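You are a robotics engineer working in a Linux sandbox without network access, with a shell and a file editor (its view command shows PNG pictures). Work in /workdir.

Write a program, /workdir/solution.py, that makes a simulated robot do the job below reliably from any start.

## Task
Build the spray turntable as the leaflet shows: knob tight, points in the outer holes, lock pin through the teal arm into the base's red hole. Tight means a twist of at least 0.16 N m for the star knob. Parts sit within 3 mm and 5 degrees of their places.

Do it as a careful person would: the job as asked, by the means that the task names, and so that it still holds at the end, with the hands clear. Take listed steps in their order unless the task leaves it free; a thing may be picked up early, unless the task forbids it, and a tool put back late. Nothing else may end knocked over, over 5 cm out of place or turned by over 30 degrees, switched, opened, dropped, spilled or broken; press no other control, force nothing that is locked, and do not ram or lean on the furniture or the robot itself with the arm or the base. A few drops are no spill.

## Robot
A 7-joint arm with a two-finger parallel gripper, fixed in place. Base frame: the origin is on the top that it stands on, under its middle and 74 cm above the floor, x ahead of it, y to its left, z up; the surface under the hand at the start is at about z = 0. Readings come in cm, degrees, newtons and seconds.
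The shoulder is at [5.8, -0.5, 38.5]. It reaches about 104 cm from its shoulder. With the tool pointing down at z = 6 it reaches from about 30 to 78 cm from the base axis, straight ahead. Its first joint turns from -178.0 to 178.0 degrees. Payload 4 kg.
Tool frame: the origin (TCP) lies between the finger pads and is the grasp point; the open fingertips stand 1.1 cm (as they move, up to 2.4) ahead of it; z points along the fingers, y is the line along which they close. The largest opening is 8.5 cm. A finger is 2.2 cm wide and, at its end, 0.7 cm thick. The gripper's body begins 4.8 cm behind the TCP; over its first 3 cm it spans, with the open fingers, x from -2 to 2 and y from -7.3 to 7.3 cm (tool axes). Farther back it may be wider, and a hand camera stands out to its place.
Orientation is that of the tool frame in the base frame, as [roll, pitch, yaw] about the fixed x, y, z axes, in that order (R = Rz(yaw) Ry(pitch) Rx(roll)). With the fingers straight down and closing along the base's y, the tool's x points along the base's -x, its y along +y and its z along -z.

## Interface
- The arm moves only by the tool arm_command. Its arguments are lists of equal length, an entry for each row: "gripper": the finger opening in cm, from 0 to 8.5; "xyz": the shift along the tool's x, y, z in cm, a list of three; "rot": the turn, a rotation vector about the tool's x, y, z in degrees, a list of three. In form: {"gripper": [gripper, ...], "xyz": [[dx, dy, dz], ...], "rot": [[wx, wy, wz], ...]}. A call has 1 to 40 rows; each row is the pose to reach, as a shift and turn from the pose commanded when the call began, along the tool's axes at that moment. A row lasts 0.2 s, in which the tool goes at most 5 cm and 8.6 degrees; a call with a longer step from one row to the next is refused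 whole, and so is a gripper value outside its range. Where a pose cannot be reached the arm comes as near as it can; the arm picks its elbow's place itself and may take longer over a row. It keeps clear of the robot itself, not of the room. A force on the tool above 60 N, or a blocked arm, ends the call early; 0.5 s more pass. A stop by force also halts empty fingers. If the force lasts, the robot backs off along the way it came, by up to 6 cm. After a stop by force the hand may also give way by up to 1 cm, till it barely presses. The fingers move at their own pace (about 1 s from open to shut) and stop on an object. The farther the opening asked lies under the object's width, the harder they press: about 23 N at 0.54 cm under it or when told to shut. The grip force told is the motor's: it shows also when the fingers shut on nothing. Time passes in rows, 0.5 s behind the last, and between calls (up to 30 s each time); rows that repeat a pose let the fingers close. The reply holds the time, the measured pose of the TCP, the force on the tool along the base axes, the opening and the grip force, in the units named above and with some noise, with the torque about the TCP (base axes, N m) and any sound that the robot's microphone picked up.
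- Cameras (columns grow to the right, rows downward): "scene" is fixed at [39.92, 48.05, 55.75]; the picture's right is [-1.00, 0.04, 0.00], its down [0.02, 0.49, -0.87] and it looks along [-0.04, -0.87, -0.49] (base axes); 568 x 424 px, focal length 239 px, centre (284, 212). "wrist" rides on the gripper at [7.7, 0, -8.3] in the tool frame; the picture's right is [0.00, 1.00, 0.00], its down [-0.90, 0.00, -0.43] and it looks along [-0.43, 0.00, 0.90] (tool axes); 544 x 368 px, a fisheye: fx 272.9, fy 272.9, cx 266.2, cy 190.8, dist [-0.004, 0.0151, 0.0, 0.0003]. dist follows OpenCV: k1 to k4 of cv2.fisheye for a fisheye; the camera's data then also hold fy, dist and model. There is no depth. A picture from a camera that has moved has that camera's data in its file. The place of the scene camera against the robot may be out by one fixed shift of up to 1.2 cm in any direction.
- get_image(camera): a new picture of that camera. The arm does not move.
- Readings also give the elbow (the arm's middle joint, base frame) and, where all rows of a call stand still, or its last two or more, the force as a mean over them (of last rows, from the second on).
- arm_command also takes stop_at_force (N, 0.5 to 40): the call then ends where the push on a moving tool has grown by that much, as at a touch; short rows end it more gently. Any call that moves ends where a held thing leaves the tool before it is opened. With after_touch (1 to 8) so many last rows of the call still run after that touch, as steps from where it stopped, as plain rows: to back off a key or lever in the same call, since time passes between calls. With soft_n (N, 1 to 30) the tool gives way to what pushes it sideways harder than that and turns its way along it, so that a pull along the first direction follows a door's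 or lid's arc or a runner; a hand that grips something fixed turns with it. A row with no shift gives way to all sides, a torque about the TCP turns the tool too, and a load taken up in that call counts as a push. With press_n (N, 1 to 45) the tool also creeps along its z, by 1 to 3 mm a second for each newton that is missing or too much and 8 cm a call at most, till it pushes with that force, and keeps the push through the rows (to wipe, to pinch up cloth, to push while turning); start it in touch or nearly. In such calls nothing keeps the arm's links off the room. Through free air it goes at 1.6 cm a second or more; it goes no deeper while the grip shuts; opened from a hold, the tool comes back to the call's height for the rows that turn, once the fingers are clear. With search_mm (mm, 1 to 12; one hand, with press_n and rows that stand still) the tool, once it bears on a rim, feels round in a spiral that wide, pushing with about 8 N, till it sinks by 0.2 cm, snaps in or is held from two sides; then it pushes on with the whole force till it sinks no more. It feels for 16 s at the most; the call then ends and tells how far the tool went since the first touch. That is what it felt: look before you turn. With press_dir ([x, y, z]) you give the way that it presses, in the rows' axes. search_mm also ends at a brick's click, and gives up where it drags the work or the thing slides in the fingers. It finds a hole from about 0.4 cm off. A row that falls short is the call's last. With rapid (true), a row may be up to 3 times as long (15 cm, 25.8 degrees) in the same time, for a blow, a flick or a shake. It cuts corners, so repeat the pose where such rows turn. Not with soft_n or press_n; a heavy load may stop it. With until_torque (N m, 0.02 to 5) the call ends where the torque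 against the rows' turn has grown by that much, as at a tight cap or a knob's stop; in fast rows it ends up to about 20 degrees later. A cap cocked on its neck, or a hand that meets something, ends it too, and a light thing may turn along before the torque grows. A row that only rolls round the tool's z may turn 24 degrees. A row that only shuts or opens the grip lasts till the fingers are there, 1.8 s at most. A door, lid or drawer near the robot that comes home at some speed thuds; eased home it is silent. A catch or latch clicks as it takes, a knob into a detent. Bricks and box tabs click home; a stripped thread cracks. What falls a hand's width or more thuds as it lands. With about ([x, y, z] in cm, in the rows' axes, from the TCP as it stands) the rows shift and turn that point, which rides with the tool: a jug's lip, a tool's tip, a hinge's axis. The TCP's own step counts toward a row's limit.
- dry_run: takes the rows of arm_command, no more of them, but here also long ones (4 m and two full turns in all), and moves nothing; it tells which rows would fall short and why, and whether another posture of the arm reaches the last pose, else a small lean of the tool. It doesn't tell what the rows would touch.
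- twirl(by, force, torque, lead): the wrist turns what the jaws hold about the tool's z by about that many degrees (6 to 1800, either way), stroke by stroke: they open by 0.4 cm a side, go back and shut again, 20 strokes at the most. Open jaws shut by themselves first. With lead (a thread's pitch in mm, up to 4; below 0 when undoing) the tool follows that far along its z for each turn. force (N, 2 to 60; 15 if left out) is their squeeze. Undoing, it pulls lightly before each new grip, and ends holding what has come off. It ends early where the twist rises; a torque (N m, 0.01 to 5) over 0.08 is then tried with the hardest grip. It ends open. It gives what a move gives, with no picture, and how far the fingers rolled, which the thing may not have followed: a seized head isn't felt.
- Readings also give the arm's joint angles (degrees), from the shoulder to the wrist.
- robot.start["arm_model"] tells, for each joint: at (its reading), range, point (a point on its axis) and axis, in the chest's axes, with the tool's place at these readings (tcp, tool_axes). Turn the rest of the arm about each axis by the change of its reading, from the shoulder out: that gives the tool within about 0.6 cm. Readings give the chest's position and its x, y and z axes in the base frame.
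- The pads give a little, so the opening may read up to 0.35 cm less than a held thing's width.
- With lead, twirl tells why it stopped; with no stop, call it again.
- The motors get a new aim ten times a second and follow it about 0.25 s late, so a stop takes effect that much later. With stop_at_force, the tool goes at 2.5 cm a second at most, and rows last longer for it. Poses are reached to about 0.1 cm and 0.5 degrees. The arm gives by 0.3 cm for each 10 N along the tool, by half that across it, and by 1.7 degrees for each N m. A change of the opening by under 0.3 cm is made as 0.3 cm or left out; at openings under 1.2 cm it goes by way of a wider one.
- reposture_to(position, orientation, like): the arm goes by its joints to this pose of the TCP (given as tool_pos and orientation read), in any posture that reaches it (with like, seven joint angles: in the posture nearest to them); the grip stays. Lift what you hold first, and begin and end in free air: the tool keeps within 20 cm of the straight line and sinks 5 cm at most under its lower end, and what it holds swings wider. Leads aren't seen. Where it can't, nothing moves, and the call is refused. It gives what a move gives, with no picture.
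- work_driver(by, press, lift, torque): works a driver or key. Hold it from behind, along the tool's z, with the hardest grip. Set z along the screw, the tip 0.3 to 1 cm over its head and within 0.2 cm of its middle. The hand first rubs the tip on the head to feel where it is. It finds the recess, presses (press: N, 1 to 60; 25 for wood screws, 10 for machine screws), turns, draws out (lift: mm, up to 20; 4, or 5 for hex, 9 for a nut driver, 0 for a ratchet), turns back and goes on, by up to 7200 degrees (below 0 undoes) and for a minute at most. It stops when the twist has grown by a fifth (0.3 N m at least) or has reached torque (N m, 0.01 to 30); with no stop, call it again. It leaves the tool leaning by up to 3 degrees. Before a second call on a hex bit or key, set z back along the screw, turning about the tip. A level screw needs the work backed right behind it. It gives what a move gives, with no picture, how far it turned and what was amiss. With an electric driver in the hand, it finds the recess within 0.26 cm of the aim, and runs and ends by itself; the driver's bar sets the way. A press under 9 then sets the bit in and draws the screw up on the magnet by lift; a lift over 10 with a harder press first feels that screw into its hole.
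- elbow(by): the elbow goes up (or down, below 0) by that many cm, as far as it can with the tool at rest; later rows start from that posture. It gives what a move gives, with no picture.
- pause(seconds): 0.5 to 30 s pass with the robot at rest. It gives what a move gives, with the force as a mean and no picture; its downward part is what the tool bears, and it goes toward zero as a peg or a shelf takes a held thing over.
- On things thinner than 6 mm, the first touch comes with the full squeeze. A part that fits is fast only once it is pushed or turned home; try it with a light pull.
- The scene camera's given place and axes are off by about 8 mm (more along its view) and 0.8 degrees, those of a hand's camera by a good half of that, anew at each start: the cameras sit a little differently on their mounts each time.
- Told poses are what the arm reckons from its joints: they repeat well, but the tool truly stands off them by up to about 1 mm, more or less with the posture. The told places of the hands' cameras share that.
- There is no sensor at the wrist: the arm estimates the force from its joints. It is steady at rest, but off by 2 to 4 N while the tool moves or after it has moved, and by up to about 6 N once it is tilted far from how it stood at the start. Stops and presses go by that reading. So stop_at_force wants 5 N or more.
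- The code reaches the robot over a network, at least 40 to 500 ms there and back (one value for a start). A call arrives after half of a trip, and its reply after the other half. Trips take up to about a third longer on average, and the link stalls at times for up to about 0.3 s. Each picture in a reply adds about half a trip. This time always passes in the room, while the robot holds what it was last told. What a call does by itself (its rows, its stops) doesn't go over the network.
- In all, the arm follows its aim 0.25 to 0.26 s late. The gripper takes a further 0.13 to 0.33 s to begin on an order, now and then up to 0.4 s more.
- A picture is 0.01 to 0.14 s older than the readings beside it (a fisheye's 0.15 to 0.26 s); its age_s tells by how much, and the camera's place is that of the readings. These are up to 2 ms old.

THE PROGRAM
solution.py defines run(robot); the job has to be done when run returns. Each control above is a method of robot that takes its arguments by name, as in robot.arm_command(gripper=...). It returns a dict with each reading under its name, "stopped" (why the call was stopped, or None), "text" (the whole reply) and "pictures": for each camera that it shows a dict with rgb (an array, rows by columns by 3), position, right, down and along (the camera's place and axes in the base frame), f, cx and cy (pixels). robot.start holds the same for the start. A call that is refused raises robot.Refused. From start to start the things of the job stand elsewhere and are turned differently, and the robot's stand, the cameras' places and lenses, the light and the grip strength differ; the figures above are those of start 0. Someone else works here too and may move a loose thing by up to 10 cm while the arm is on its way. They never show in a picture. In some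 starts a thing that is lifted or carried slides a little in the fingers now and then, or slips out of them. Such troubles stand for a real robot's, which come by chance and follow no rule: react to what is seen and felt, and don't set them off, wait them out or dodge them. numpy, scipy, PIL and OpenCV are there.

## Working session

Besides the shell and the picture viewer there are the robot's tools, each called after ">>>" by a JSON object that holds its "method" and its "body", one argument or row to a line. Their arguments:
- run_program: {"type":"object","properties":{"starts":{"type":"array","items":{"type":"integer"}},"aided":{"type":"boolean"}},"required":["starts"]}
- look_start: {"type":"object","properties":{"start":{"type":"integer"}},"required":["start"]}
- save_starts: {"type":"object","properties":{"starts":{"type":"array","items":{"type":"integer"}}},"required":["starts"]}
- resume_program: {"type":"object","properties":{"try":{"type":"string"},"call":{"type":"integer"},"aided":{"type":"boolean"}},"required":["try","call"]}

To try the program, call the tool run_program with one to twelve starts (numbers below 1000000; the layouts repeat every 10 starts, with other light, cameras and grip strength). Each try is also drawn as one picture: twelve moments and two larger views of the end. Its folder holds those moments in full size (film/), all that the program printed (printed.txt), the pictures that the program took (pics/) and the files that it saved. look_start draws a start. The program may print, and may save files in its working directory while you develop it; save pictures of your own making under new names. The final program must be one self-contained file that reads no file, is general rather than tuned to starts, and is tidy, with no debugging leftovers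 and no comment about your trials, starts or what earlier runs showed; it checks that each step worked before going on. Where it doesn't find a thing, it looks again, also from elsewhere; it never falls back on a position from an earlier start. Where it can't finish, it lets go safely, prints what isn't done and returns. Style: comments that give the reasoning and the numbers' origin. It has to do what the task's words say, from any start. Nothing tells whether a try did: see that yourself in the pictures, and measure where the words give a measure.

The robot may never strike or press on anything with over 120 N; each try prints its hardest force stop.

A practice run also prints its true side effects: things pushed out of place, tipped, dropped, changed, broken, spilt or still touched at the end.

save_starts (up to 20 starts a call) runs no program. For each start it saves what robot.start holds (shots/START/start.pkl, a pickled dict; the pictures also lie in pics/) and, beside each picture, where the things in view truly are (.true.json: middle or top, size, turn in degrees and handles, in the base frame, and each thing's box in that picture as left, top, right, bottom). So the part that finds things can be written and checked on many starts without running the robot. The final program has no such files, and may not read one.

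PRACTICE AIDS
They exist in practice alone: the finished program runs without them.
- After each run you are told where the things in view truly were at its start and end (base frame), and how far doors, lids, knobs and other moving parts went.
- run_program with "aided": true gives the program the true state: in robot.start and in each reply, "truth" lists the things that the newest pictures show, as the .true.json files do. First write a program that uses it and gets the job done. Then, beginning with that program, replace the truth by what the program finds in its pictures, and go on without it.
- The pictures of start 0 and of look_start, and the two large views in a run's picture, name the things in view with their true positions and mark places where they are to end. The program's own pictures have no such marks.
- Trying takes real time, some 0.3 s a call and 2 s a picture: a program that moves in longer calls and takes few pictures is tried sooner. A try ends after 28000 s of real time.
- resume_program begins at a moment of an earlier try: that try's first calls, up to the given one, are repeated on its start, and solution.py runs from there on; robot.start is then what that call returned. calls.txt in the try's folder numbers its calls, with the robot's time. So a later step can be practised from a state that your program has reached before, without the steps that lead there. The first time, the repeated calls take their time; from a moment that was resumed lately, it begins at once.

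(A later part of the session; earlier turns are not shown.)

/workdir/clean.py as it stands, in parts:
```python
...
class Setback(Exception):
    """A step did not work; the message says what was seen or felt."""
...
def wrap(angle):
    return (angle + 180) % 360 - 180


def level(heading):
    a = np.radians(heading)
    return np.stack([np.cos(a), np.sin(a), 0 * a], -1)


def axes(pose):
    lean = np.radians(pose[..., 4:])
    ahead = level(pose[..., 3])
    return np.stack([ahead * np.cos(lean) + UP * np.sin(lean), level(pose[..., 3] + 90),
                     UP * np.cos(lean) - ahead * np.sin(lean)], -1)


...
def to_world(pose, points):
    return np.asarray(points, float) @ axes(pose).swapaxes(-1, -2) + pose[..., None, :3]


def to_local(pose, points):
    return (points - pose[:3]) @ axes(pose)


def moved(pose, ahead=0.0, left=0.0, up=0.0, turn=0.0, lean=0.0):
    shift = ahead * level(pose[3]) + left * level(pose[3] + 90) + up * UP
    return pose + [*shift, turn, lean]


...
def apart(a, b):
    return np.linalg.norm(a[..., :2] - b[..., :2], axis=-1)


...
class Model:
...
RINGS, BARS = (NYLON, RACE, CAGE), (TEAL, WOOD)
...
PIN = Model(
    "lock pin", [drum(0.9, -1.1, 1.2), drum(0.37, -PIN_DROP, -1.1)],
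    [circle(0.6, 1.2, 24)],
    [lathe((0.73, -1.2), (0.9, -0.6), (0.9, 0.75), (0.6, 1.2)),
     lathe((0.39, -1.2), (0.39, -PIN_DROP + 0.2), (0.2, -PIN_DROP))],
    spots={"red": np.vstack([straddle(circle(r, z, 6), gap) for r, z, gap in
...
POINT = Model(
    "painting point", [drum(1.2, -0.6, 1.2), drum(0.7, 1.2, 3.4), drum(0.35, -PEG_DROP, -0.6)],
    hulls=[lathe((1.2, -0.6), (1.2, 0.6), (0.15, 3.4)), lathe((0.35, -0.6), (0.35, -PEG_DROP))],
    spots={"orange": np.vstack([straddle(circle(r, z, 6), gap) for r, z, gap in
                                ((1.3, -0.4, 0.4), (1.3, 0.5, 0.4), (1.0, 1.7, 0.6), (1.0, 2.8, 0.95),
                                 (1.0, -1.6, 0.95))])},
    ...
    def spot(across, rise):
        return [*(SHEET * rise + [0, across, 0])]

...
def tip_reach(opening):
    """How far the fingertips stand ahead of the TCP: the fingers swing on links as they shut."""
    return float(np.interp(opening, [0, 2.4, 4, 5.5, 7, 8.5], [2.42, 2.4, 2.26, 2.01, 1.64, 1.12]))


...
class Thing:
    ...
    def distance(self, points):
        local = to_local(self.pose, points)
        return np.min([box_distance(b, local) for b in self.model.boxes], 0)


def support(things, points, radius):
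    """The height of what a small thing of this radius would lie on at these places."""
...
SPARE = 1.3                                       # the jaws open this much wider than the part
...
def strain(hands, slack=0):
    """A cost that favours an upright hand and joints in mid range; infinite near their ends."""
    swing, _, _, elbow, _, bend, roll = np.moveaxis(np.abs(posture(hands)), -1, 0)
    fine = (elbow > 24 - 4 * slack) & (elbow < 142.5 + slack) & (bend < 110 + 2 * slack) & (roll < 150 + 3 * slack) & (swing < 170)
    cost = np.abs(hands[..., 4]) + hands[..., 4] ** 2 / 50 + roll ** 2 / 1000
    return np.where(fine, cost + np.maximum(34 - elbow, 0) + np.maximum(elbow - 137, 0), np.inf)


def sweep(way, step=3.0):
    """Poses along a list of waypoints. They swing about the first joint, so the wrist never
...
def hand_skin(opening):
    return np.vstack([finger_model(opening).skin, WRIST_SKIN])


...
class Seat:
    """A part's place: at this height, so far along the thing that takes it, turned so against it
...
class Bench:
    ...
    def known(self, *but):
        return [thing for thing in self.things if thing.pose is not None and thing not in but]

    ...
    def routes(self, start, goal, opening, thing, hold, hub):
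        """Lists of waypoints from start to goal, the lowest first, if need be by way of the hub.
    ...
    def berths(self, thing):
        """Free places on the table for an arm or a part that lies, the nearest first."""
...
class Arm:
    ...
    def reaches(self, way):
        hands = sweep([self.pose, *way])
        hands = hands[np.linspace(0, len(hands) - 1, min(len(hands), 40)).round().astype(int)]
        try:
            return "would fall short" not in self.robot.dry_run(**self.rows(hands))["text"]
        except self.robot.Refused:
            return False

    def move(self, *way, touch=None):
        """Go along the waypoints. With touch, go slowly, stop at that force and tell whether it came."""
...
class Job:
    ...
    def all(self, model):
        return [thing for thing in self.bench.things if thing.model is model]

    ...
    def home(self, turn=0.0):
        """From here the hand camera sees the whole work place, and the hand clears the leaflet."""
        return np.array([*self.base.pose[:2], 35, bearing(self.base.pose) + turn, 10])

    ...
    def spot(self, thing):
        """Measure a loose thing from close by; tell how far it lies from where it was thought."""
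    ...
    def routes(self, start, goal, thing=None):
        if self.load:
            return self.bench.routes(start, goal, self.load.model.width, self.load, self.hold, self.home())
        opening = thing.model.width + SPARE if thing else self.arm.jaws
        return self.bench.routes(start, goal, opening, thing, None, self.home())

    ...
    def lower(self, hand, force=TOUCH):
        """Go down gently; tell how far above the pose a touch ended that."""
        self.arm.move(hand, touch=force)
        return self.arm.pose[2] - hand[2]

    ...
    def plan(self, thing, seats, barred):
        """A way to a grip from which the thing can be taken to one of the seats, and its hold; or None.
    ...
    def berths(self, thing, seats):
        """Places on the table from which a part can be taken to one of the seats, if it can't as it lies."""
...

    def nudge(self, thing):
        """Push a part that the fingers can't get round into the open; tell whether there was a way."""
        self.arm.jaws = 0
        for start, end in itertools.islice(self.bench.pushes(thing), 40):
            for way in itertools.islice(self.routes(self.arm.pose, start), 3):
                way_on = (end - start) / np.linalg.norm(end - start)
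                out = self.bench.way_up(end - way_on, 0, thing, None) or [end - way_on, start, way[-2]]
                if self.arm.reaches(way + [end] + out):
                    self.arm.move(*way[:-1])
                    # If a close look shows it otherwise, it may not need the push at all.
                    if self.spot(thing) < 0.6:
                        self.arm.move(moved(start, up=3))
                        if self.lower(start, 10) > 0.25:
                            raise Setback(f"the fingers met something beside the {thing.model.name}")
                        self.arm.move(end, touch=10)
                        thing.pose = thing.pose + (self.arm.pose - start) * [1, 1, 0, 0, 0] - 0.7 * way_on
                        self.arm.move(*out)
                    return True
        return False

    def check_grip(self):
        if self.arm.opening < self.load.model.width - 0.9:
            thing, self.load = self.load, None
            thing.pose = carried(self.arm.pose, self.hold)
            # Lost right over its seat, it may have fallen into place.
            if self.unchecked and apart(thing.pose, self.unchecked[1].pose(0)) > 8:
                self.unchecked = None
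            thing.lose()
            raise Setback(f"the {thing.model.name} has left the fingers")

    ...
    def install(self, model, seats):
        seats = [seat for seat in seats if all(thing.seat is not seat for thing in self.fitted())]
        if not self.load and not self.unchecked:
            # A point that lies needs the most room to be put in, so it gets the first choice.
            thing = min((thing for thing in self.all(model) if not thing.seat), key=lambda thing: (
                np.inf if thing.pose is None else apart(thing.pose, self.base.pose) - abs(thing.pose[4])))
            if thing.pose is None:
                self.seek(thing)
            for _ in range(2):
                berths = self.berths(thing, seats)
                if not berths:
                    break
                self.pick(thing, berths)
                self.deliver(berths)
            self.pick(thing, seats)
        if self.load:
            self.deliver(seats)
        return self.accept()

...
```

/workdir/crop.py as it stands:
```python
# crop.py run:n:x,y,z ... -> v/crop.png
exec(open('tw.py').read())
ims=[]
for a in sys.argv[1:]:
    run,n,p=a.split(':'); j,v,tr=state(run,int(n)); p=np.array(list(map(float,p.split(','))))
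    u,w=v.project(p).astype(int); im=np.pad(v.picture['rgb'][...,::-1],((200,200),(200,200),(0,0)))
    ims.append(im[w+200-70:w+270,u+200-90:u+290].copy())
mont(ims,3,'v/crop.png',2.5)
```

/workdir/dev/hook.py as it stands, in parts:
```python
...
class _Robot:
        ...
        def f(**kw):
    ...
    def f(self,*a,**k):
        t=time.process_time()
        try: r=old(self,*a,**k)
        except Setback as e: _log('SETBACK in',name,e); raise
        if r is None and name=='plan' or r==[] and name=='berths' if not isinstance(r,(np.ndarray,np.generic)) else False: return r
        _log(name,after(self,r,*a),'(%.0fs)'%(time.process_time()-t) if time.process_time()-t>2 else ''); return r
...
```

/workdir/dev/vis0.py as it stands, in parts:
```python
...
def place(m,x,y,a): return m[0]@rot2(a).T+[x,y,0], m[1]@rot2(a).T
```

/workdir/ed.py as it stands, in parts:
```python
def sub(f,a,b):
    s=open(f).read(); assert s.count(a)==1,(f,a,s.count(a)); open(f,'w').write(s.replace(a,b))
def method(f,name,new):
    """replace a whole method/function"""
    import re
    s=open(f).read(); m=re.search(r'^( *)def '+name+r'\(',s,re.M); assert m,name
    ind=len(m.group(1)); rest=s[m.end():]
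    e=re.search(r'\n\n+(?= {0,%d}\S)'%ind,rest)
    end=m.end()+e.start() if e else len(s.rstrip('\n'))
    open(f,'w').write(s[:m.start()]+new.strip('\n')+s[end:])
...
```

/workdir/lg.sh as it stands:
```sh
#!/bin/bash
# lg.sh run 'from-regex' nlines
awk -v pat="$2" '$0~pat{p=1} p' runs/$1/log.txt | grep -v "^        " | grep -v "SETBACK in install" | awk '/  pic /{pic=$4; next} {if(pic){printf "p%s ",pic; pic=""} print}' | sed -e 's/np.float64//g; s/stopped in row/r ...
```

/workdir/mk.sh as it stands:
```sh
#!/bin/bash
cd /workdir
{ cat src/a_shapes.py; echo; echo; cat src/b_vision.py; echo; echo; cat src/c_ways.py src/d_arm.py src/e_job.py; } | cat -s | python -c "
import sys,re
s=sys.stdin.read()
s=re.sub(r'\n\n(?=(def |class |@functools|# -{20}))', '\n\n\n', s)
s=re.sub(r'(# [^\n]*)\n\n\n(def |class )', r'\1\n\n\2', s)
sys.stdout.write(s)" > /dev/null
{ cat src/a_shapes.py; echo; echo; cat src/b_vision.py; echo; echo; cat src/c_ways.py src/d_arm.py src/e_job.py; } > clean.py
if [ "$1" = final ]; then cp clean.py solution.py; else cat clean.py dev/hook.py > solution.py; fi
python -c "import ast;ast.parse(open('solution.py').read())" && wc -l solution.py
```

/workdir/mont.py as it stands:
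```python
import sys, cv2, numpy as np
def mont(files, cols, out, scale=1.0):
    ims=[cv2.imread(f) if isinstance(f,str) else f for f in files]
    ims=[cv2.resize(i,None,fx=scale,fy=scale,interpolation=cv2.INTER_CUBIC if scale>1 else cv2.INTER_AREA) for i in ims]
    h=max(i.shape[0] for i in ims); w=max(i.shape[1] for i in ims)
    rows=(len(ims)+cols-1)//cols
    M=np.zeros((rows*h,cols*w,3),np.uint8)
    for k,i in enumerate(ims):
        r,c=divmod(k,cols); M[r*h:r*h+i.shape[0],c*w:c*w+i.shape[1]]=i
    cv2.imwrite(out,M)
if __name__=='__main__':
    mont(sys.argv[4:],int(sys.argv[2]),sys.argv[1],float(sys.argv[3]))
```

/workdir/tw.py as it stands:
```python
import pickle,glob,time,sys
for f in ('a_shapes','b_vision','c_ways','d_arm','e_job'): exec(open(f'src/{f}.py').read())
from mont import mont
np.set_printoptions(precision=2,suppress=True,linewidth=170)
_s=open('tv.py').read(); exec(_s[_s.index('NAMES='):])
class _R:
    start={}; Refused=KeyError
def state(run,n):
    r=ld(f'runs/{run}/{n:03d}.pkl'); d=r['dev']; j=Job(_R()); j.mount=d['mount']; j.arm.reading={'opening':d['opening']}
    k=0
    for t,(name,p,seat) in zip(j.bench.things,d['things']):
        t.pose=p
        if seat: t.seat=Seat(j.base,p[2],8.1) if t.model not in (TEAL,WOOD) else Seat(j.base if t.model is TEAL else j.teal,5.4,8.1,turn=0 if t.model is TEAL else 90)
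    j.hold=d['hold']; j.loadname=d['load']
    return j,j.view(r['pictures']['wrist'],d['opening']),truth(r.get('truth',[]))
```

View /workdir/v/crop.png

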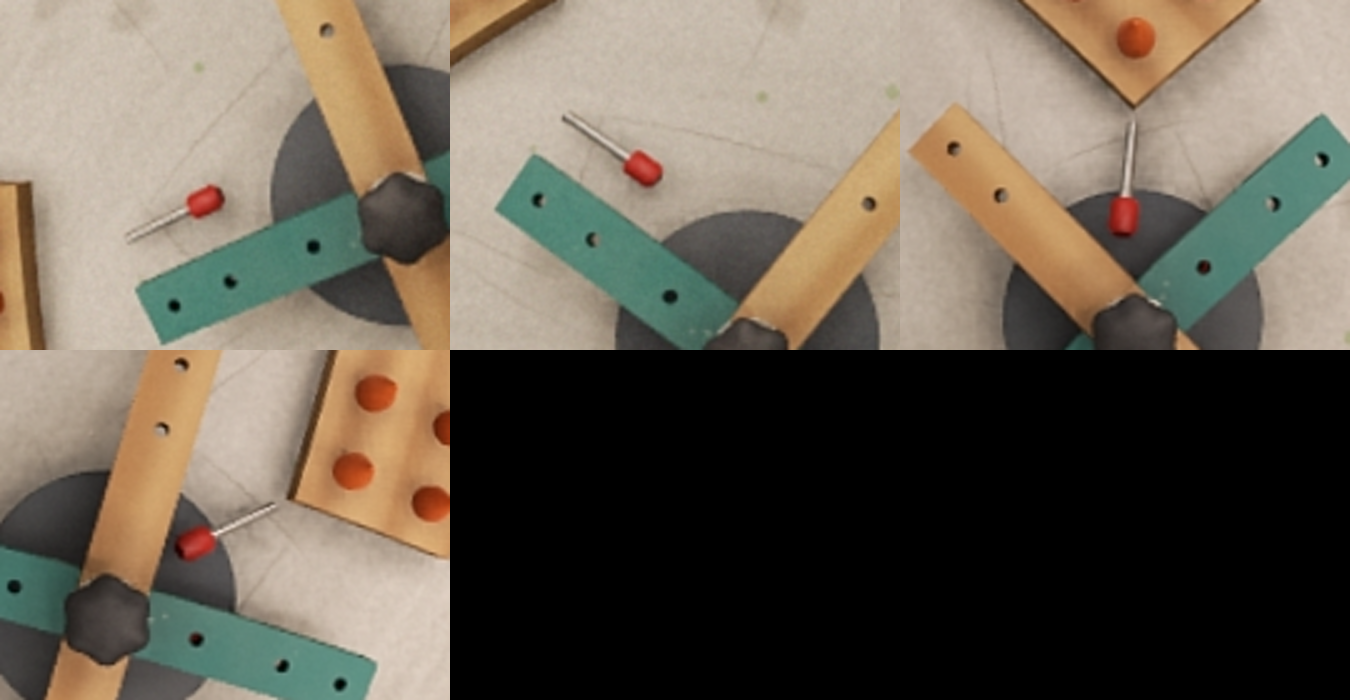

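```bash
cd /workdir; cat > t70.py <<'E'
exec(open('tw.py').read())
for run,n in (('029_start115',68),('029_start132',80),('029_start110',None)):
    if n is None: n=max(int(f[-7:-4]) for f in glob.glob(f'runs/{run}/*.pkl'))
    j,v,tr=state(run,n)
    print(run,n)
    for t in j.bench.things[1:]:
        if t.model not in RINGS: print('  ',t.model.name,t.pose,bool(t.seat))
E
timeout 100 python t70.py; cat t51.py | head -40; grep -n -e DROPPED -e SETBACK runs/029_start110/log.txt | grep -v "in install" | cut -c1-150| head -30; timeout 200 python crop.py 029_start113:61:34.2,25.1,3.1 029_start113:63:34.2,25.1,3.1 029_start113:64:34.2,25.1,3.1
```

```text
029_start115 68
   base [ 44.96  -4.75  -0.   285.24   0.  ] False
   bearing board [ 79.18 -15.58   0.   136.46  -0.  ] False
   point block [ 42.67  28.98  -0.   170.23  -0.  ] False
   teal arm [ 44.98  -4.73   5.4  285.23   0.  ] True
   wooden arm [ 44.98  -4.73   5.4  375.23   0.  ] True
   star knob [44.96 -4.75  8.95  0.1   0.  ] True
   lock pin None False
   painting point [47.56 24.98  3.    0.    0.  ] False
   painting point [48.57 30.88  3.    0.    0.  ] False
   painting point [42.17 25.97  3.    0.    0.  ] False
   painting point [24.49 38.93  2.1   0.    0.  ] False
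   leaflet [ 34.73 -17.06  -0.   407.35   0.  ] False
029_start132 80
   base [28.63 40.95 -0.   12.95  0.  ] False
   bearing board [47.08 11.88  0.   56.74 -0.  ] False
   point block [ 38.84  62.84   0.   105.17  -0.  ] False
   teal arm [28.6  40.95  5.4  15.03  0.  ] True
   wooden arm [ 28.6   40.95   5.4  105.03   0.  ] True
   star knob [28.63 40.95  8.95 59.76  0.  ] True
   lock pin None False
   painting point [37.38 56.75  3.    0.    0.  ] False
   painting point [35.93 62.04  3.    0.    0.  ] False
   painting point [43.13 58.3   3.    0.    0.  ] False
   painting point [41.7  63.62  3.    0.    0.  ] False
   leaflet [ 11.45  44.49  -0.   364.35   0.  ] False
029_start110 140
   base [ 52.05 -11.66   0.   313.28   0.  ] False
   bearing board [ 75.05 -20.97   0.   174.25  -0.  ] False
   point block [ 41.58   8.19  -0.   148.7   -0.  ] False
   teal arm [ 52.04 -11.66   5.4  314.23   0.  ] True
   wooden arm [ 52.04 -11.66   5.4  404.23   0.  ] True
   star knob [ 52.05 -11.66   8.95 -14.79   0.  ] True
   lock pin [ 55.88 -15.6    7.3  -15.     0.  ] True
   painting point [41.58 -0.91  6.9   0.2   0.  ] True
   painting point [62.79 -1.2   6.9  -1.3   0.  ] True
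   painting point [ 41.29 -22.13   6.9  -30.     0.  ] True
   painting point None False
   leaflet [ 34.42 -30.88   0.   392.62  -0.  ] False
# offline planner test on true (0-9) and made-up (10+) layouts
import pickle,time,sys
exec(open('clean.py').read())
np.set_printoptions(precision=1,suppress=True,linewidth=170)
LY=pickle.load(open('v/layouts.pkl','rb'))
class R:
    start={}
    Refused=KeyError
class FA:
    jaws=5.
    def reaches(s,w): return True
MOD={m.name:m for m in (BASE,BOARD,BLOCK,TEAL,WOOD,KNOB,PIN,POINT,NYLON,RACE,CAGE,LEAFLET,STAND)}
def made(seed):
    g=np.random.default_rng(seed); U=g.uniform
    while 1:
        bb=U(-27,62); b=np.array([*(SHOULDER+U(39,47)*level(bb))[:2],0,U(0,360),0]); f=np.array([*b[:3],U(-205,-100),0])
        def at(x,y,a,z=0): return moved(f,x,y,z,a)
        L=[('base',b),('teal arm',at(U(-3,16),U(29,35),U(70,110),.9)),('wooden arm',at(U(-1,18),-U(26,34),U(58,105),.9)),
           ('point block',at(U(-23,-1),-U(15,32),U(55,125))),('bearing board',at(U(-19,-2),U(21,39),U(50,140))),('leaflet',at(U(15,23),U(-8,11),180))]
        T=[Thing(MOD[n],p) for n,p in L]+[Thing(STAND,np.zeros(5))]
        ok=all(apart(t.pose,0*b)>20 and apart(t.pose,0*b)<78 for t in T[1:5])
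        for a in T[:5]:
            sk=to_world(a.pose,np.vstack([box_skin(x,1.5) for x in a.model.boxes]))
            ok=ok and all(o.distance(sk).min()>1 for o in T if o is not a)
        if ok and T[5].distance(np.array([[0,0,5],[6,0,40.]])).min()>6: break
    src=LY[0]; D=dict(src)
    for n,p in src:
        if n in('bearing race','roller cage','nylon washer','lock pin','star knob','painting point'):
            h='bearing board' if MOD[n] in RINGS else 'point block'
            L.append((n,carried(dict(L)[h],hold_of(D[h],p))))
    k=[i for i,(n,p) in enumerate(L) if n=='painting point'][0]
    while 1:
        p=moved(b,*(U(10,45)*level(U(0,360)))[:2],1.33,U(0,360),111)
        if 28<apart(p,0*b)<75 and all(o.distance(to_world(p,POINT.skin)).min()>1.5 for o in T): break
    L[k]=('painting point',p)
    return L
def brief(way,hold): return f'pick {way[-1]} hold {hold[[0,2,4]]} off {to_local(hold,-1.5*UP)[0]:.1f}'
if __name__=='__main__':
  for s in range(int(sys.argv[1]),int(sys.argv[2])):
    j=Job(R()); j.arm=FA()
32:  60 c28 DROPPED bearing race [ 70.7  -16.78  11.78  67.9   -0.3 ]
83: 150 c82 DROPPED roller cage [ 78.88 -25.34  11.95 -74.96  25.  ]
202: 328 c204 DROPPED nylon washer [ 71.01 -24.17  11.6   -0.3    0.  ]
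292: 705 c336 DROPPED lock pin [35.36  7.93 19.19 15.3   0.3 ]
336: 788 c389 DROPPED painting point [44.64  2.77 13.54 30.1   0.1 ]
402: 916 c468 DROPPED painting point [60.9   0.4  13.47  2.2  -0.4 ]
439: 992 c515 SETBACK in pick there is no way to take the painting point to its place from where it lies
507:1142 c596 SETBACK in pick there is no way to take the painting point to its place from where it lies
528:1287 c632 SETBACK in pick there is no way to take the painting point to its place from where it lies
539:1428 c648 SETBACK in pick there is no way to take the painting point to its place from where it lies
551:1485 c669 SETBACK in spot a close look shows no painting point where it was
552:1485 c669 SETBACK in pick a close look shows no painting point where it was
565:1523 c693 SETBACK in spot a close look shows no painting point where it was
566:1523 c693 SETBACK in pick a close look shows no painting point where it was
578:1548 c710 SETBACK in pick there is no way to take the painting point to its place from where it lies
599:1611 c745 SETBACK in pick there is no way to take the painting point to its place from where it lies
611:1779 c766 SETBACK in spot a close look shows no painting point where it was
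612:1779 c766 SETBACK in nudge a close look shows no painting point where it was
613:1779 c766 SETBACK in pick a close look shows no painting point where it was
626:1806 c784 SETBACK in pick there is no way to take the painting point to its place from where it lies
627:1806 c784 SETBACK in persist painting point 4 failed 9 times
```

View /workdir/v/crop.png

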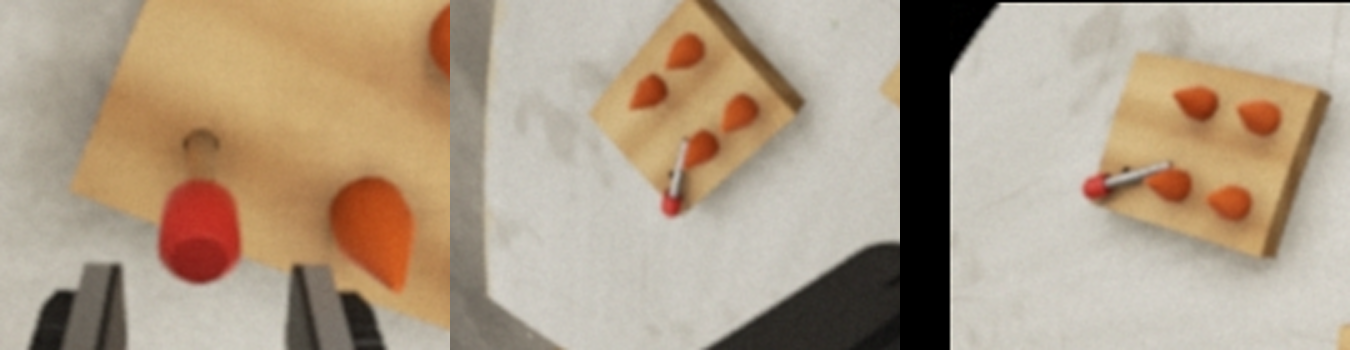

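```bash
cd /workdir; grep -l "point is not seen" runs/*/printed.txt; ./lg.sh 029_start110 'DROPPED painting' 140 150 | grep -v -e " dry " -e " elbow {" | head -75
```

```text
runs/019_start113/printed.txt
runs/029_start110/printed.txt
runs/029_start134/printed.txt
 788 c389 DROPPED point [44.64 2.77 13.54 30.1 0.1 ]
p72 810 c405 take_stock mount [-0.51 -0.12 0.29 -0.34 0.19 0.31]
p73 825 c410 track [ 52.02 -11.69 5.4 313.71 0. ] err[ 0.12 0.01 -0. ] a-0.3 tilt0 
 825 c410 sits point False share 0.00 [0. 0. 0. 0. 0.] 
p74 834 c415 track [ 52.04 -11.68 5.4 313.81 0. ] err[ 0.14 0.02 -0. ] a-0.2 tilt0 
 834 c415 sits point False share 0.00 [0. 0. 0. 0. 0.] 
p75 839 c419 track [ 52.01 -11.67 5.4 313.69 0. ] err[ 0.11 0.03 -0. ] a-0.3 tilt0 
 839 c419 sits point False share 0.00 [0. 0. 0. 0. 0.] 
 839 c419 confirm point False [41.72 -0.79 6.9 0. 0. ] err[-2.88 -3.49 3.9 ] tilt0 
p78 862 c435 take_stock mount [-0.51 -0.12 0.29 -0.34 0.19 0.31]
 862 c437 plan point hand [44.78 2.75 4.95 30. -0. ] hold [ 0. 0. -1.95 0. -0. ] n6 
p79 876 c440 spot point 0.10 [44.67 2.74 3. 30. -0. ] err[ 0.07 0.04 -0. ] tilt0 
p80 877 c442 spot point 0.02 [44.67 2.72 3. 30. -0. ] err[ 0.07 0.02 -0. ] tilt0 
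 882 c444 arm_c {'stop_at_force': 10} [44.72, 2.69, 4.89] F [0.3, -2.0, -1.8] o 3.67 [ -3 49 -9 118 28 15 -1] 
 884 c445 pick [-0.02 0. -1.91 -0. 0.1 ] o2.4 
p81 888 c448 measure_hold s1.00 [-0.07 0. -1.83 -0. -0.49] [41.65 -0.73 11.68 0.17 -0.24] err[ 0.16 -0.03 0.08] tilt0 
 888 c448 track [ 52.01 -11.66 5.4 313.7 0. ] err[ 0.11 0.04 -0. ] a-0.3 tilt0 
p82 890 c450 measure_hold s1.00 [-0.07 0. -1.83 -0. -0.47] [41.66 -0.79 10.59 -0.39 0.06] err[0.16 0.01 0.09] tilt1 
 890 c450 track [ 52.02 -11.68 5.4 313.7 0. ] err[ 0.12 0.02 -0. ] a-0.3 tilt0 
 894 c452 arm_c {'stop_at_force': 7} [41.66, -0.86, 8.75] F [0.9, -1.4, -1.2] o 2.4 [ -6 42 -6 124 16 14 -14] 
 894 c452 insert True [-0.04 -0.02 0.02 0.2 0.03] hand [41.7 -0.84 8.73 0. 0.47] 
 894 c452 straighten 
p83 896 c455 track [ 51.99 -11.69 5.4 313.52 0. ] err[ 0.09 0.01 -0. ] a-0.5 tilt0 
 896 c455 sits point True share 0.96 [-0.02 0.01 0.08 0. -0. ] 
 896 c455 confirm point True [41.65 -0.84 6.9 0.2 0. ] err[ 0.15 -0.04 0.1 ] tilt0 
 896 c455 persist =================== point 1 elbow 11 (16s)
 896 c457 plan point hand [47.81 7.8 4.95 15. 0. ] hold [ 0. 0. -1.95 0. -0. ] n6 
p84 901 c459 spot point 0.08 [47.74 7.82 3. 15. -0. ] err[ 0.14 0.02 -0. ] tilt0 
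p85 903 c461 spot point 0.04 [47.72 7.79 3. 15. -0. ] err[ 0.12 -0.01 -0. ] tilt0 
 908 c463 arm_c {'stop_at_force': 10} [47.74, 7.84, 4.91] F [-1.2, -0.3, -1.7] o 3.75 [ 4 51 -10 110 22 21 -15] 
 910 c464 pick [-0.03 -0. -1.93 0. 0.2 ] o2.4 
 915 c467 arm_c {} [60.9, 0.4, 13.46] F [-0.5, -0.3, -3.3] o 3.43 [ -7 51 -13 83 13 49 -8] ['heard: thud']
 916 c468 DROPPED point [60.9 0.4 13.47 2.2 -0.4 ]
p88 938 c484 take_stock mount [-0.51 -0.12 0.29 -0.34 0.19 0.31]
p89 953 c489 track [ 51.99 -11.64 5.4 403.4 0. ] err[0.09 0.06 0. ] a-0.6 tilt0 
 953 c489 sits point False share 0.00 [0. 0. 0. 0. 0.] 
p90 962 c494 track [ 52.03 -11.66 5.4 403.42 0. ] err[ 0.13 0.04 -0. ] a-0.6 tilt0 
 962 c494 sits point False share 0.00 [0. 0. 0. 0. 0.] 
p91 967 c498 track [ 51.96 -11.6 5.4 403.19 0. ] err[ 0.06 0.1 -0. ] a-0.8 tilt0 
 967 c498 sits point False share 0.00 [0. 0. 0. 0. 0.] 
 967 c498 confirm point False [62.93 -1.27 6.9 0. 0. ] err[4.33 0.53 6.5 ] tilt111 
p94 992 c515 take_stock mount [-0.51 -0.12 0.29 -0.34 0.19 0.31]
 992 c515 nudge False [58.71 -1.67 2.1 -0. 0. ] (8s)
 992 c515 SETBACK in pick there is no way to take the point to its place from where it lies
p97 1043 c530 take_stock mount [-0.51 -0.12 0.29 -0.34 0.19 0.31]
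1043 c532 plan point hand [40. 5.61 4.95 60. -0. ] hold [ 0. 0. -1.95 0. -0. ] n6 
p98 1059 c537 spot point 0.11 [39.91 5.54 3. 60. -0. ] err[ 0.11 -0.06 -0. ] tilt0 
p99 1060 c539 spot point 0.02 [39.92 5.56 3. 60. -0. ] err[ 0.12 -0.04 -0. ] tilt0 
1066 c541 arm_c {'stop_at_force': 10} [39.99, 5.51, 4.99] F [0.0, -2.0, -2.0] o 3.67 [ 6 47 -4 126 28 8 23] 
1067 c542 pick [ 0.02 0. -1.99 0. 0.2 ] o2.4 
p100 1072 c546 measure_hold s1.00 [ 0.04 -0. -1.91 -0. -0.25] [62.9 -1.25 11.67 -0.06 -0.6 ] err[ 0.11 -0.05 0.17] tilt0 
1072 c546 track [ 52.03 -11.64 5.4 403.51 0. ] err[ 0.13 0.06 -0. ] a-0.5 tilt0 
p101 1074 c548 measure_hold s1.00 [ 0.03 -0. -1.91 -0. -0.32] [62.94 -1.27 10.57 -0.05 -0.14] err[0.15 0.03 0.17] tilt0 
1074 c548 track [ 52.02 -11.66 5.4 403.51 0. ] err[ 0.12 0.04 -0. ] a-0.5 tilt0 
1078 c550 arm_c {'stop_at_force': 7} [62.87, -1.4, 9.36] F [0.3, -1.8, -1.0] o 2.4 [-3 55 -3 80 4 45 -1] ["row 6: TOUCH
1096 c551 arm_c {'press_n': 8} [62.96, -1.35, 7.83] F [-4.2, -4.2, 6.2] o 2.4 [-2 57 -2 80 3 43 -4] ['the tool went since the first touch: [0.04, 0.12
1098 c552 arm_c {'stop_at_force': 7} [62.8, -1.22, 8.28] F [-1.4, -0.7, -3.8] o 2.4 [-3 56 -3 80 3 44 -2] 
1098 c552 insert True [-0.06 0.11 -0.53 -1.3 -0.22] hand [62.86 -1.33 8.81 0. 0.32] 
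1098 c552 straighten 
p102 1101 c555 track [ 52.01 -11.69 5.4 404.05 -0. ] err[ 0.11 0.01 -0. ] a0.1 tilt0 
1101 c555 sits point True share 0.94 [-0.01 0.03 -0.03 0. -0. ] 
1101 c555 confirm point True [62.9 -1.34 6.9 -1.3 0. ] err[ 0.2 -0.14 0.1 ] tilt0 
1101 c555 persist =================== point 2 elbow 12 (89s)
1101 c557 plan point hand [43.06 10.7 4.95 15. -0. ] hold [ 0. 0. -1.95 0. -0. ] n6 
p103 1107 c560 spot point 0.06 [43.06 10.64 3. 15. -0. ] err[ 0.06 0.04 -0. ] tilt0 
p104 1109 c562 spot point 0.03 [43.07 10.67 3. 15. -0. ] err[ 0.07 0.07 -0. ] tilt0 
1114 c564 arm_c {'stop_at_force': 10} [43.05, 10.65, 4.9] F [-0.3, -0.7, -2.3] o 3.75 [ 14 48 -3 118 8 13 -8] 
1115 c565 pick [ 0.02 0. -1.91 -0. -0. ] o2.4 
p105 1122 c569 measure_hold s1.00 [-0.03 0.02 -1.86 0. -0.44] [ 41.08 -22.05 11.6 -30.05 -0.6 ] err[ 0.09 -0.06 0.1 ] tilt0 
1122 c569 track [ 52.04 -11.76 5.4 403.92 0. ] err[ 0.14 -0.06 -0. ] a-0.1 tilt0 
p106 1124 c571 measure_hold s1.00 [-0.02 0.02 -1.85 -0. -0.39] [ 41.37 -22.17 10.63 -30.05 0.14] err[ 0.07 -0.07 0.13] tilt1 
1124 c571 track [ 52.04 -11.78 5.4 403.93 0. ] err[ 0.14 -0.08 -0. ] a-0.1 tilt0 
1128 c573 arm_c {'stop_at_force': 7} [41.22, -22.16, 8.8] F [-0.9, -0.7, -1.7] o 2.4 [-31 44 2 113 -3 22 5] 
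1128 c573 insert True [ -0.02 0.05 0.05 -360. 0.11] hand [ 41.24 -22.21 8.75 330. 0.39] 
1128 c573 straighten 
```

```bash
cd /workdir; cat ed.py; cat > e12.py <<'E'
from ed import *
sub(J,"self.unchecked[1].pose(0)) > 8:","self.unchecked[1].pose(0)) > 3:")
sub(J,'''        if not self.load and not self.unchecked:
            # A point that lies needs the most room to be put in, so it gets the first choice.
            thing = min((thing for thing in self.all(model) if not thing.seat), key=lambda thing: (
''','''        loose = [thing for thing in self.all(model) if not thing.seat]
        # The bare hub looks much like a race: a part is only looked for in its seat if it is nowhere else.
        if not self.load and (not self.unchecked or all(
                thing.pose is not None and apart(thing.pose, self.unchecked[1].pose(0)) > 3 for thing in loose)):
            # A point that lies needs the most room to be put in, so it gets the first choice.
            thing = min(loose, key=lambda thing: (
''')
method(C,'pushes','''    def freedom(self, thing, pose):
        """The share of headings at which the open jaws have room round a small part at this place."""
        opening = thing.model.width + 2 * SPARE
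        height = support(self.known(thing), pose[None, :3], 0.4)[0] + tip_reach(opening) + 0.3
        hands = np.array([[*pose[:2], height, heading, 0] for heading in range(0, 180, 30)])
        return np.mean(self.gaps(hands, hand_skin(opening), thing).min(1) > 0.1)

    def pushes(self, thing):
        """Strokes of the shut fingers that bring a loose part into the open, the best first. Each is
        (entry, start, end): the fingers slide in along their length, so they can get under the cross."""
        pose, fingers = thing.pose, hand_skin(0)
        body = to_world(pose, thing.model.skin)
        floor = max(body[:, 2].min(), 0) + (0.3 if abs(pose[4]) > 45 else 0.15)
        options = []
        for side, length in itertools.product(range(0, 360, 15), (4, 6, 8, 11, 14)):
            ahead = level(side)
            path = np.linspace(pose, pose + [*length * ahead, 0, 0], 9)
            gaps = self.gaps(path, thing.model.skin, thing)
            # A part whose peg is in a hole lies deep in another's box, and can't be pushed.
            if (gaps < np.minimum(gaps[0] - 0.2, 0)).any() or gaps[0].min() < -0.9:
                continue
            freedom = self.freedom(thing, path[-1])
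            for turn, lean, left in itertools.product((0, 90, 180, 270), (0, 20, 40, 55, 70, -20, -40), (0, 0.6, -0.6)):
                # The hand starts with its lowest corner just over the floor, and 0.7 cm behind the part.
                start = np.array([*pose[:3] + left * level(side + 90), side + turn, lean])
                start[2] += floor - to_world(start, fingers)[:, 2].min()
                tips = to_world(start, fingers)
                tips = tips[tips[:, 2] < max(body[:, 2].max(), floor + 0.1)]
                start[:3] -= ahead * ((tips @ ahead).max() - (body @ ahead).min() + 0.7)
                end = start + [*(length + 0.7) * ahead, 0, 0]
                cost = 6 * length - 150 * freedom + 30 * abs(left) + strain(start) + strain(end)
                if freedom and np.isfinite(cost):
                    options.append((cost, start + [*6 * axes(start)[:, 2], 0, 0], start, end))
        for _, entry, start, end in sorted(options, key=lambda option: option[0]):
            if (self.gaps(sweep([entry, start, end], 1), fingers, thing).min() > 0.05
                    and thing.distance(to_world(sweep([entry, start], 1), fingers)).min() > 0.2):
                yield entry, start, end
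''')
method(J,'nudge','''    def nudge(self, thing):
        """Push a part that the fingers can't get round into the open; tell whether there was a way."""
        self.arm.jaws = 0
        for entry, start, end in itertools.islice(self.bench.pushes(thing), 40):
            for way in itertools.islice(self.routes(self.arm.pose, entry), 3):
                if self.arm.reaches(way + [start, end]):
                    self.arm.move(*way)
                    # If a close look shows it otherwise, it may not need the push at all.
                    if self.spot(thing) < 0.6:
                        self.arm.move((entry + start) / 2)
                        if self.lower(start, 10) < 0.25:
                            self.arm.move(end, touch=10)
                            thing.pose = thing.pose + (self.arm.pose - start) * [1, 1, 0, 0, 0]
                        self.arm.move(start, entry)
                        raise Setback(f"the {thing.model.name} had to be pushed into the open first")
                    return True
        return False
''')
E
python e12.py; ./mk.sh; cat > t71.py <<'E'
exec(open('tw.py').read())
for run,n,model,pose in (('029_start115',68,PIN,[46.5,8.22,.98,108.3,85]),('029_start115',68,PIN,[47.26,5.55,.98,97.6,85]),('029_start132',80,PIN,[31.47,47.36,2.48,54.58,85]),('029_start110',140,POINT,[58.6,-1.8,1.33,30,111]),('029_start110',140,POINT,[58.6,-1.8,1.33,130,111])):
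    j,v,tr=state(run,n)
    t=[t for t in j.all(model) if not t.seat][0]; t.pose=np.array(pose); t0=time.time()
    print(run,pose,j.bench.freedom(t,t.pose))
    k=0
    for e,s,en in itertools.islice(j.bench.pushes(t),40):
        w=next(j.bench.routes(j.home(),e,0,None,None,j.home()),None)
        if w and k<2: k+=1; print('   ',s,en,j.bench.freedom(t,t.pose+(en-s)),time.time()-t0)
E
timeout 300 python t71.py
```

```text
def sub(f,a,b):
    s=open(f).read(); assert s.count(a)==1,(f,a,s.count(a)); open(f,'w').write(s.replace(a,b))
def method(f,name,new):
    """replace a whole method/function"""
    import re
    s=open(f).read(); m=re.search(r'^( *)def '+name+r'\(',s,re.M); assert m,name
    ind=len(m.group(1)); rest=s[m.end():]
    e=re.search(r'\n\n+(?= {0,%d}\S)'%ind,rest)
    end=m.end()+e.start() if e else len(s.rstrip('\n'))
    open(f,'w').write(s[:m.start()]+new.strip('\n')+s[end:])
A,B,C,D,J=[f'src/{n}.py' for n in ('a_shapes','b_vision','c_ways','d_arm','e_job')]
H='dev/hook.py'
1831 solution.py
029_start115 [46.5, 8.22, 0.98, 108.3, 85] 0.0
    [ 49.91   9.13   2.95 375.   -20.  ] [ 45.37   7.92   2.95 375.   -20.  ] 1.0 2.2305002212524414
    [ 50.29   8.22   2.95 360.   -20.  ] [ 45.59   8.22   2.95 360.   -20.  ] 1.0 2.246342420578003
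029_start115 [47.26, 5.55, 0.98, 97.6, 85] 0.0
    [ 50.87   5.55   2.95 360.   -20.  ] [ 46.17   5.55   2.95 360.   -20.  ] 1.0 1.964937686920166
    [ 50.87   6.15   2.95 360.   -20.  ] [ 46.17   6.15   2.95 360.   -20.  ] 1.0 2.313126802444458
029_start132 [31.47, 47.36, 2.48, 54.58, 85] 0.0
    [ 37.76  47.96   4.21 450.     0.  ] [ 33.06  47.96   4.21 450.     0.  ] 1.0 1.6363134384155273
    [ 38.36  49.21   4.21 375.     0.  ] [ 33.82  47.99   4.21 375.     0.  ] 0.6666666666666666 1.9069926738739014
029_start110 [58.6, -1.8, 1.33, 30, 111] 0.0
    [ 53.91   0.91   2.59 330.    55.  ] [ 57.98  -1.44   2.59 330.    55.  ] 0.5 10.70512056350708
    [ 53.61   0.39   2.59 330.    55.  ] [ 57.68  -1.96   2.59 330.    55.  ] 0.5 11.151983261108398
029_start110 [58.6, -1.8, 1.33, 130, 111] 0.0
    [ 55.5    2.37   2.86 300.    40.  ] [ 57.85  -1.7    2.86 300.    40.  ] 0.6666666666666666 7.611804246902466
    [ 54.95   1.85   2.86 315.    40.  ] [ 58.27  -1.47   2.86 315.    40.  ] 0.0 7.694314956665039
```

```bash
cd /workdir; cat > e12.py <<'E'
from ed import *
sub(C,'''        height = support(self.known(thing), pose[None, :3], 0.4)[0] + tip_reach(opening) + 0.3
''','''        below = [other for other in self.known(thing) if not other.seat]
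        height = support(below, pose[None, :3], 0.4)[0] + tip_reach(opening) + 0.3
''')
sub(J,'''                        if self.lower(start, 10) < 0.25:
                            self.arm.move(end, touch=10)
                            thing.pose = thing.pose + (self.arm.pose - start) * [1, 1, 0, 0, 0]
                        self.arm.move(start, entry)
                        raise Setback(f"the {thing.model.name} had to be pushed into the open first")
''','''                        if self.lower(start, 10) < 0.25:
                            self.arm.move(end, touch=10)
                            push = (self.arm.pose - start) * [1, 1, 0, 0, 0]
                            thing.pose = thing.pose + push * (1 - 0.7 / max(np.linalg.norm(push), 0.7))
                        self.arm.move(start, entry)
''')
E
python e12.py; ./mk.sh; timeout 300 python t71.py
```

```text
1832 solution.py
029_start115 [46.5, 8.22, 0.98, 108.3, 85] 0.0
    [ 48.8    5.44   2.72 390.     0.  ] [ 44.45  12.98   2.72 390.     0.  ] 0.5 3.583871841430664
    [ 48.8    5.44   2.72 390.     0.  ] [ 45.45  11.24   2.72 390.     0.  ] 0.16666666666666666 3.919682741165161
029_start115 [47.26, 5.55, 0.98, 97.6, 85] 0.0
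029_start132 [31.47, 47.36, 2.48, 54.58, 85] 0.0
029_start110 [58.6, -1.8, 1.33, 30, 111] 0.0
029_start110 [58.6, -1.8, 1.33, 130, 111] 0.0
```

```bash
cd /workdir; cat > t72.py <<'E'
exec(open('tw.py').read())
for run,n,model,pose in (('029_start115',68,PIN,[47.26,5.55,.98,97.6,85]),('029_start132',80,PIN,[31.47,47.36,2.48,54.58,85]),('029_start110',140,POINT,[58.6,-1.8,1.33,130,111])):
    j,v,tr=state(run,n); self=j.bench
    thing=[t for t in j.all(model) if not t.seat][0]; thing.pose=pose=np.array(pose); t0=time.time()
    print(run,len(list(self.pushes(thing))))
    for side in range(0,360,30):
        o=[]
        for length in (4,6,8,11,14):
            path=np.linspace(pose,pose+[*length*level(side),0,0],9); gaps=self.gaps(path,model.skin,thing)
            o.append('  X ' if (gaps<np.minimum(gaps[0]-.2,0)).any() else '%.2f'%self.freedom(thing,path[-1]))
        print('   ',side,*o)
E
timeout 300 python t72.py
```

```text
029_start115 0
    0 0.00 0.33 0.33 0.33 0.50
    30 0.67 1.00 1.00 1.00 1.00
    60 0.33 0.67 1.00 1.00 1.00
    90 0.33 0.50 0.50   X    X 
    120 0.00 0.00 0.00 0.33   X 
    150 0.00 0.00 0.00 0.00 0.50
    180 0.00 0.00 0.00 0.17 0.67
    210   X    X    X    X    X 
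    240   X    X    X    X    X 
    270   X    X    X    X    X 
    300   X    X    X    X    X 
    330 0.00 0.00 0.00 0.00 0.00
029_start132 0
    0 0.00 0.00 0.00 0.00 0.00
    30   X    X    X    X    X 
    60   X    X    X    X    X 
    90   X    X    X    X    X 
    120 0.00 0.00 0.00 0.00 0.00
    150 0.00 0.00 0.00 0.00 0.17
    180 0.00 0.00 0.00 0.00 0.17
    210 0.00 0.00 0.00 0.00 0.00
    240   X    X    X    X    X 
    270 0.00   X    X    X    X 
    300 0.00 0.00 0.00 0.00 0.00
    330 0.00 0.00 0.00 0.00 0.00
029_start110 0
    0 0.00 0.00 0.00 0.33 0.83
    30 0.00 0.00 0.00 0.67 1.00
    60 0.00 0.17 0.50 0.67 1.00
    90 0.17 0.50 0.67 1.00 1.00
    120 0.33 0.33 1.00   X    X 
    150 0.17 0.33 0.17   X    X 
    180   X    X    X    X    X 
    210   X    X    X    X    X 
    240   X    X    X    X    X 
    270   X    X    X    X    X 
    300 0.00 0.00 0.00 0.00   X 
    330 0.00 0.00 0.17 0.17 0.83
```

```bash
cd /workdir; cat > t73.py <<'E'
exec(open('tw.py').read())
for run,n,model,pose,side,length in (('029_start115',68,PIN,[47.26,5.55,.98,97.6,85],15,6),('029_start110',140,POINT,[58.6,-1.8,1.33,130,111],105,8)):
    j,v,tr=state(run,n); self=j.bench
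    thing=[t for t in j.all(model) if not t.seat][0]; thing.pose=pose=np.array(pose); t0=time.time()
    fingers=hand_skin(0); body=to_world(pose,model.skin); floor=.3; ahead=level(side)
    for turn,lean in itertools.product((0,180),(-50,-40,-30,-20,20,30,40,55,70)):
                start = np.array([*pose[:3], side + turn, lean])
                start[2] += floor - to_world(start, fingers)[:, 2].min()
                tips = to_world(start, fingers)
                tips = tips[tips[:, 2] < max(body[:, 2].max(), floor + 0.1)]
                start[:3] -= ahead * ((tips @ ahead).max() - (body @ ahead).min() + 0.7)
                end = start + [*(length + 0.7) * ahead, 0, 0]; entry=start + [*6 * axes(start)[:, 2], 0, 0]
                print(turn,lean,start,strain(start).round(),self.gaps(sweep([entry, start, end], 1), fingers, thing).min().round(2),thing.distance(to_world(sweep([entry, start], 1), fingers)).min().round(2))
E
timeout 300 python t73.py 2>&1 | tail -40
```

```text
0 -50 [ 32.02   1.47   3.84  15.   -50.  ] 100.0 -0.87 0.92
0 -40 [ 33.46   1.85   2.86  15.   -40.  ] 72.0 -0.71 0.74
0 -30 [ 45.22   5.     2.95  15.   -30.  ] 48.0 -0.09 0.69
0 -20 [ 44.96   4.93   2.95  15.   -20.  ] 28.0 -0.15 0.79
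0 20 [43.78  4.62  2.95 15.   20.  ] 29.0 -0.89 0.75
0 30 [43.48  4.54  2.95 15.   30.  ] inf -0.87 0.78
0 40 [43.26  4.48  2.86 15.   40.  ] inf -0.89 0.87
0 55 [43.66  4.58  2.59 15.   55.  ] inf -2.63 0.56
0 70 [43.38  4.51  2.16 15.   70.  ] inf -4.76 0.77
180 -50 [ 44.47   4.8    3.84 195.   -50.  ] inf -0.89 0.65
180 -40 [ 43.26   4.48   2.86 195.   -40.  ] inf -0.89 0.87
180 -30 [ 43.48   4.54   2.95 195.   -30.  ] inf -0.87 0.78
180 -20 [ 43.78   4.62   2.95 195.   -20.  ] inf -0.89 0.75
180 20 [ 44.96   4.93   2.95 195.    20.  ] inf -0.15 0.79
180 30 [ 45.22   5.     2.95 195.    30.  ] inf -0.09 0.69
180 40 [ 45.49   5.08   2.86 195.    40.  ] inf -0.1 0.49
180 55 [ 44.92   4.92   2.59 195.    55.  ] inf -0.42 0.42
180 70 [ 35.83   2.49   2.16 195.    70.  ] inf -0.85 0.46
0 -50 [ 63.25 -19.16   3.84 105.   -50.  ] 110.0 -0.89 1.51
0 -40 [ 62.87 -17.73   2.86 105.   -40.  ] 83.0 -0.89 1.32
0 -30 [ 59.88  -6.56   2.95 105.   -30.  ] 57.0 -0.88 1.57
0 -20 [ 59.89  -6.63   2.95 105.   -20.  ] 38.0 -0.89 1.39
0 20 [ 60.1   -7.41   2.95 105.    20.  ] 43.0 -0.84 0.9
0 30 [ 60.18  -7.7    2.95 105.    30.  ] 64.0 -0.85 1.11
0 40 [ 60.24  -7.93   2.86 105.    40.  ] 89.0 -0.79 1.34
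0 55 [ 60.3   -8.14   2.59 105.    55.  ] 139.0 -0.89 1.5
0 70 [ 60.31  -8.17   2.16 105.    70.  ] inf -0.89 1.35
180 -50 [ 60.1   -7.4    3.84 285.   -50.  ] 102.0 -0.89 1.68
180 -40 [ 60.24  -7.93   2.86 285.   -40.  ] 75.0 -0.86 1.34
180 -30 [ 60.18  -7.7    2.95 285.   -30.  ] 51.0 -0.85 1.11
180 -20 [ 60.1   -7.41   2.95 285.   -20.  ] 31.0 -0.84 0.9
180 20 [ 59.89  -6.63   2.95 285.    20.  ] 34.0 -0.89 1.39
180 30 [ 59.88  -6.56   2.95 285.    30.  ] 55.0 -0.88 1.57
180 40 [ 59.85  -6.46   2.86 285.    40.  ] 80.0 -0.89 1.54
180 55 [ 60.1   -7.42   2.59 285.    55.  ] 124.0 -0.88 1.05
180 70 [ 63.44 -19.87   2.16 285.    70.  ] 175.0 -0.89 1.27
```

```bash
cd /workdir; cat > e12.py <<'E'
from ed import *
sub(C,'''            for turn, lean, left in itertools.product((0, 90, 180, 270), (0, 20, 40, 55, 70, -20, -40), (0, 0.6, -0.6)):
                # The hand starts with its lowest corner just over the floor, and 0.7 cm behind the part.
''','''            for turn, lean, left in itertools.product((0, 90, 180, 270), range(-30, 76, 15), (0, 1, -1)):
                # The hand starts with its lowest corner just over the floor, and 0.4 cm behind the part.
''')
sub(C,"(body @ ahead).min() + 0.7)","(body @ ahead).min() + 0.4)")
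sub(C,"end = start + [*(length + 0.7) * ahead, 0, 0]","end = start + [*(length + 0.4) * ahead, 0, 0]")
sub(C,"fingers)).min() > 0.2):","fingers)).min() > 0.1):")
sub(J,'''                            push = (self.arm.pose - start) * [1, 1, 0, 0, 0]
                            thing.pose = thing.pose + push * (1 - 0.7 / max(np.linalg.norm(push), 0.7))
''','''                            thing.pose = thing.pose + (self.arm.pose - start) * [1, 1, 0, 0, 0]
''')
E
python e12.py; ./mk.sh; timeout 300 python t71.py; cat > t74.py <<'E'
exec(open('tw.py').read())
class FA:
    jaws=5.
    def reaches(s,w): return True
g=np.random.default_rng(int(sys.argv[1]))
runs=sorted(glob.glob('runs/021_start6*'))
for k in range(14):
    run=runs[g.integers(10)][5:]
    if run.endswith('61'): continue
    n=max(int(f[-7:-4]) for f in glob.glob(f'runs/{run}/*.pkl'))
    j,v,tr=state(run,n); j.arm=FA(); j.arm.pose=j.home()
    model=(POINT,PIN)[k%3==0]
    t=j.all(model)[0]; seats=[Seat(None,0,0)]
    seats=[j.lock_hole] if model is PIN else [s for s in j.steps['painting point 1'].args[1] if apart(s.pose(0),t.pose)<2]
    t.seat=None
    if model is PIN:
        for p in j.all(POINT): p.pose=None; p.seat=None
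    while 1:
        p=moved(j.base.pose,*(22*np.sqrt(g.uniform())*level(g.uniform(0,360)))[:2],0,g.uniform(0,360),model.rests[-1][1])
        p[2]=model.rests[-1][0]+(1.5 if apart(p,j.base.pose)<8 else 0)
        if all(o.distance(to_world(p,model.skin)).min()>-.2 for o in j.bench.known(t)): break
    t.pose=p; t0=time.time(); res='direct'
    if not j.plan(t,seats,set()):
        b=j.berths(t,seats); res='berth'
        if not (b and j.plan(t,b,set())):
            res='NONE'
            for e,s,en in itertools.islice(j.bench.pushes(t),40):
                if next(j.bench.routes(j.home(),e,0,None,None,j.home()),None): res='push'; break
    print(run,model.name,to_local(j.teal.pose,p[:3])[:2],round(wrap(p[3]-j.teal.pose[3])),res,'%.0fs'%(time.time()-t0),flush=True)
E
(OMP_NUM_THREADS=1 timeout 550 python t74.py 1 > o1.txt 2>&1 & OMP_NUM_THREADS=1 timeout 550 python t74.py 2 > o2.txt 2>&1; wait); cat o1.txt o2.txt
```

```text
1831 solution.py
029_start115 [46.5, 8.22, 0.98, 108.3, 85] 0.0
    [ 44.83   7.77   2.95  15.   -30.  ] [ 51.02   9.43   2.95  15.   -30.  ] 1.0 3.041149854660034
    [ 44.83   7.77   2.95  15.   -30.  ] [ 52.95   9.95   2.95  15.   -30.  ] 1.0 3.3861072063446045
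029_start115 [47.26, 5.55, 0.98, 97.6, 85] 0.0
    [ 45.25   6.05   2.95  15.   -30.  ] [ 51.44   7.7    2.95  15.   -30.  ] 1.0 3.633283853530884
    [ 45.25   6.05   2.95  15.   -30.  ] [ 53.37   8.22   2.95  15.   -30.  ] 1.0 4.113454580307007
029_start132 [31.47, 47.36, 2.48, 54.58, 85] 0.0
029_start110 [58.6, -1.8, 1.33, 30, 111] 0.0
029_start110 [58.6, -1.8, 1.33, 130, 111] 0.0
Still running in the background as job /tmp/bash_jobs.1000/2cef85eecb20 (pid 9342).
```

```bash
cd /workdir; cat o1.txt o2.txt
```

```text
021_start64 lock pin [-18.51  -4.62] 119 direct 0s
021_start65 painting point [-6.71 18.3 ] 164 direct 0s
021_start69 painting point [ 4.07 13.4 ] 94 push 28s
021_start60 painting point [ -3.21 -21.31] -165 push 229s
021_start67 painting point [6.13 9.85] -11 berth 13s
021_start64 lock pin [-5.3  -5.24] -80 NONE 12s
021_start68 lock pin [  4.59 -11.16] 32 berth 10s
021_start62 painting point [ -2.08 -16.96] 68 push 126s
021_start68 painting point [-6.45 -9.63] -158 berth 5s
021_start60 lock pin [ -9.46 -10.66] -11 direct 0s
021_start68 painting point [ 5.42 12.59] 124 push 9s
021_start66 painting point [12.46 -9.58] -79 berth 25s
021_start69 lock pin [5.74 4.42] 73 NONE 13s
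021_start63 painting point [ -9.   -18.66] -55 direct 0s
```

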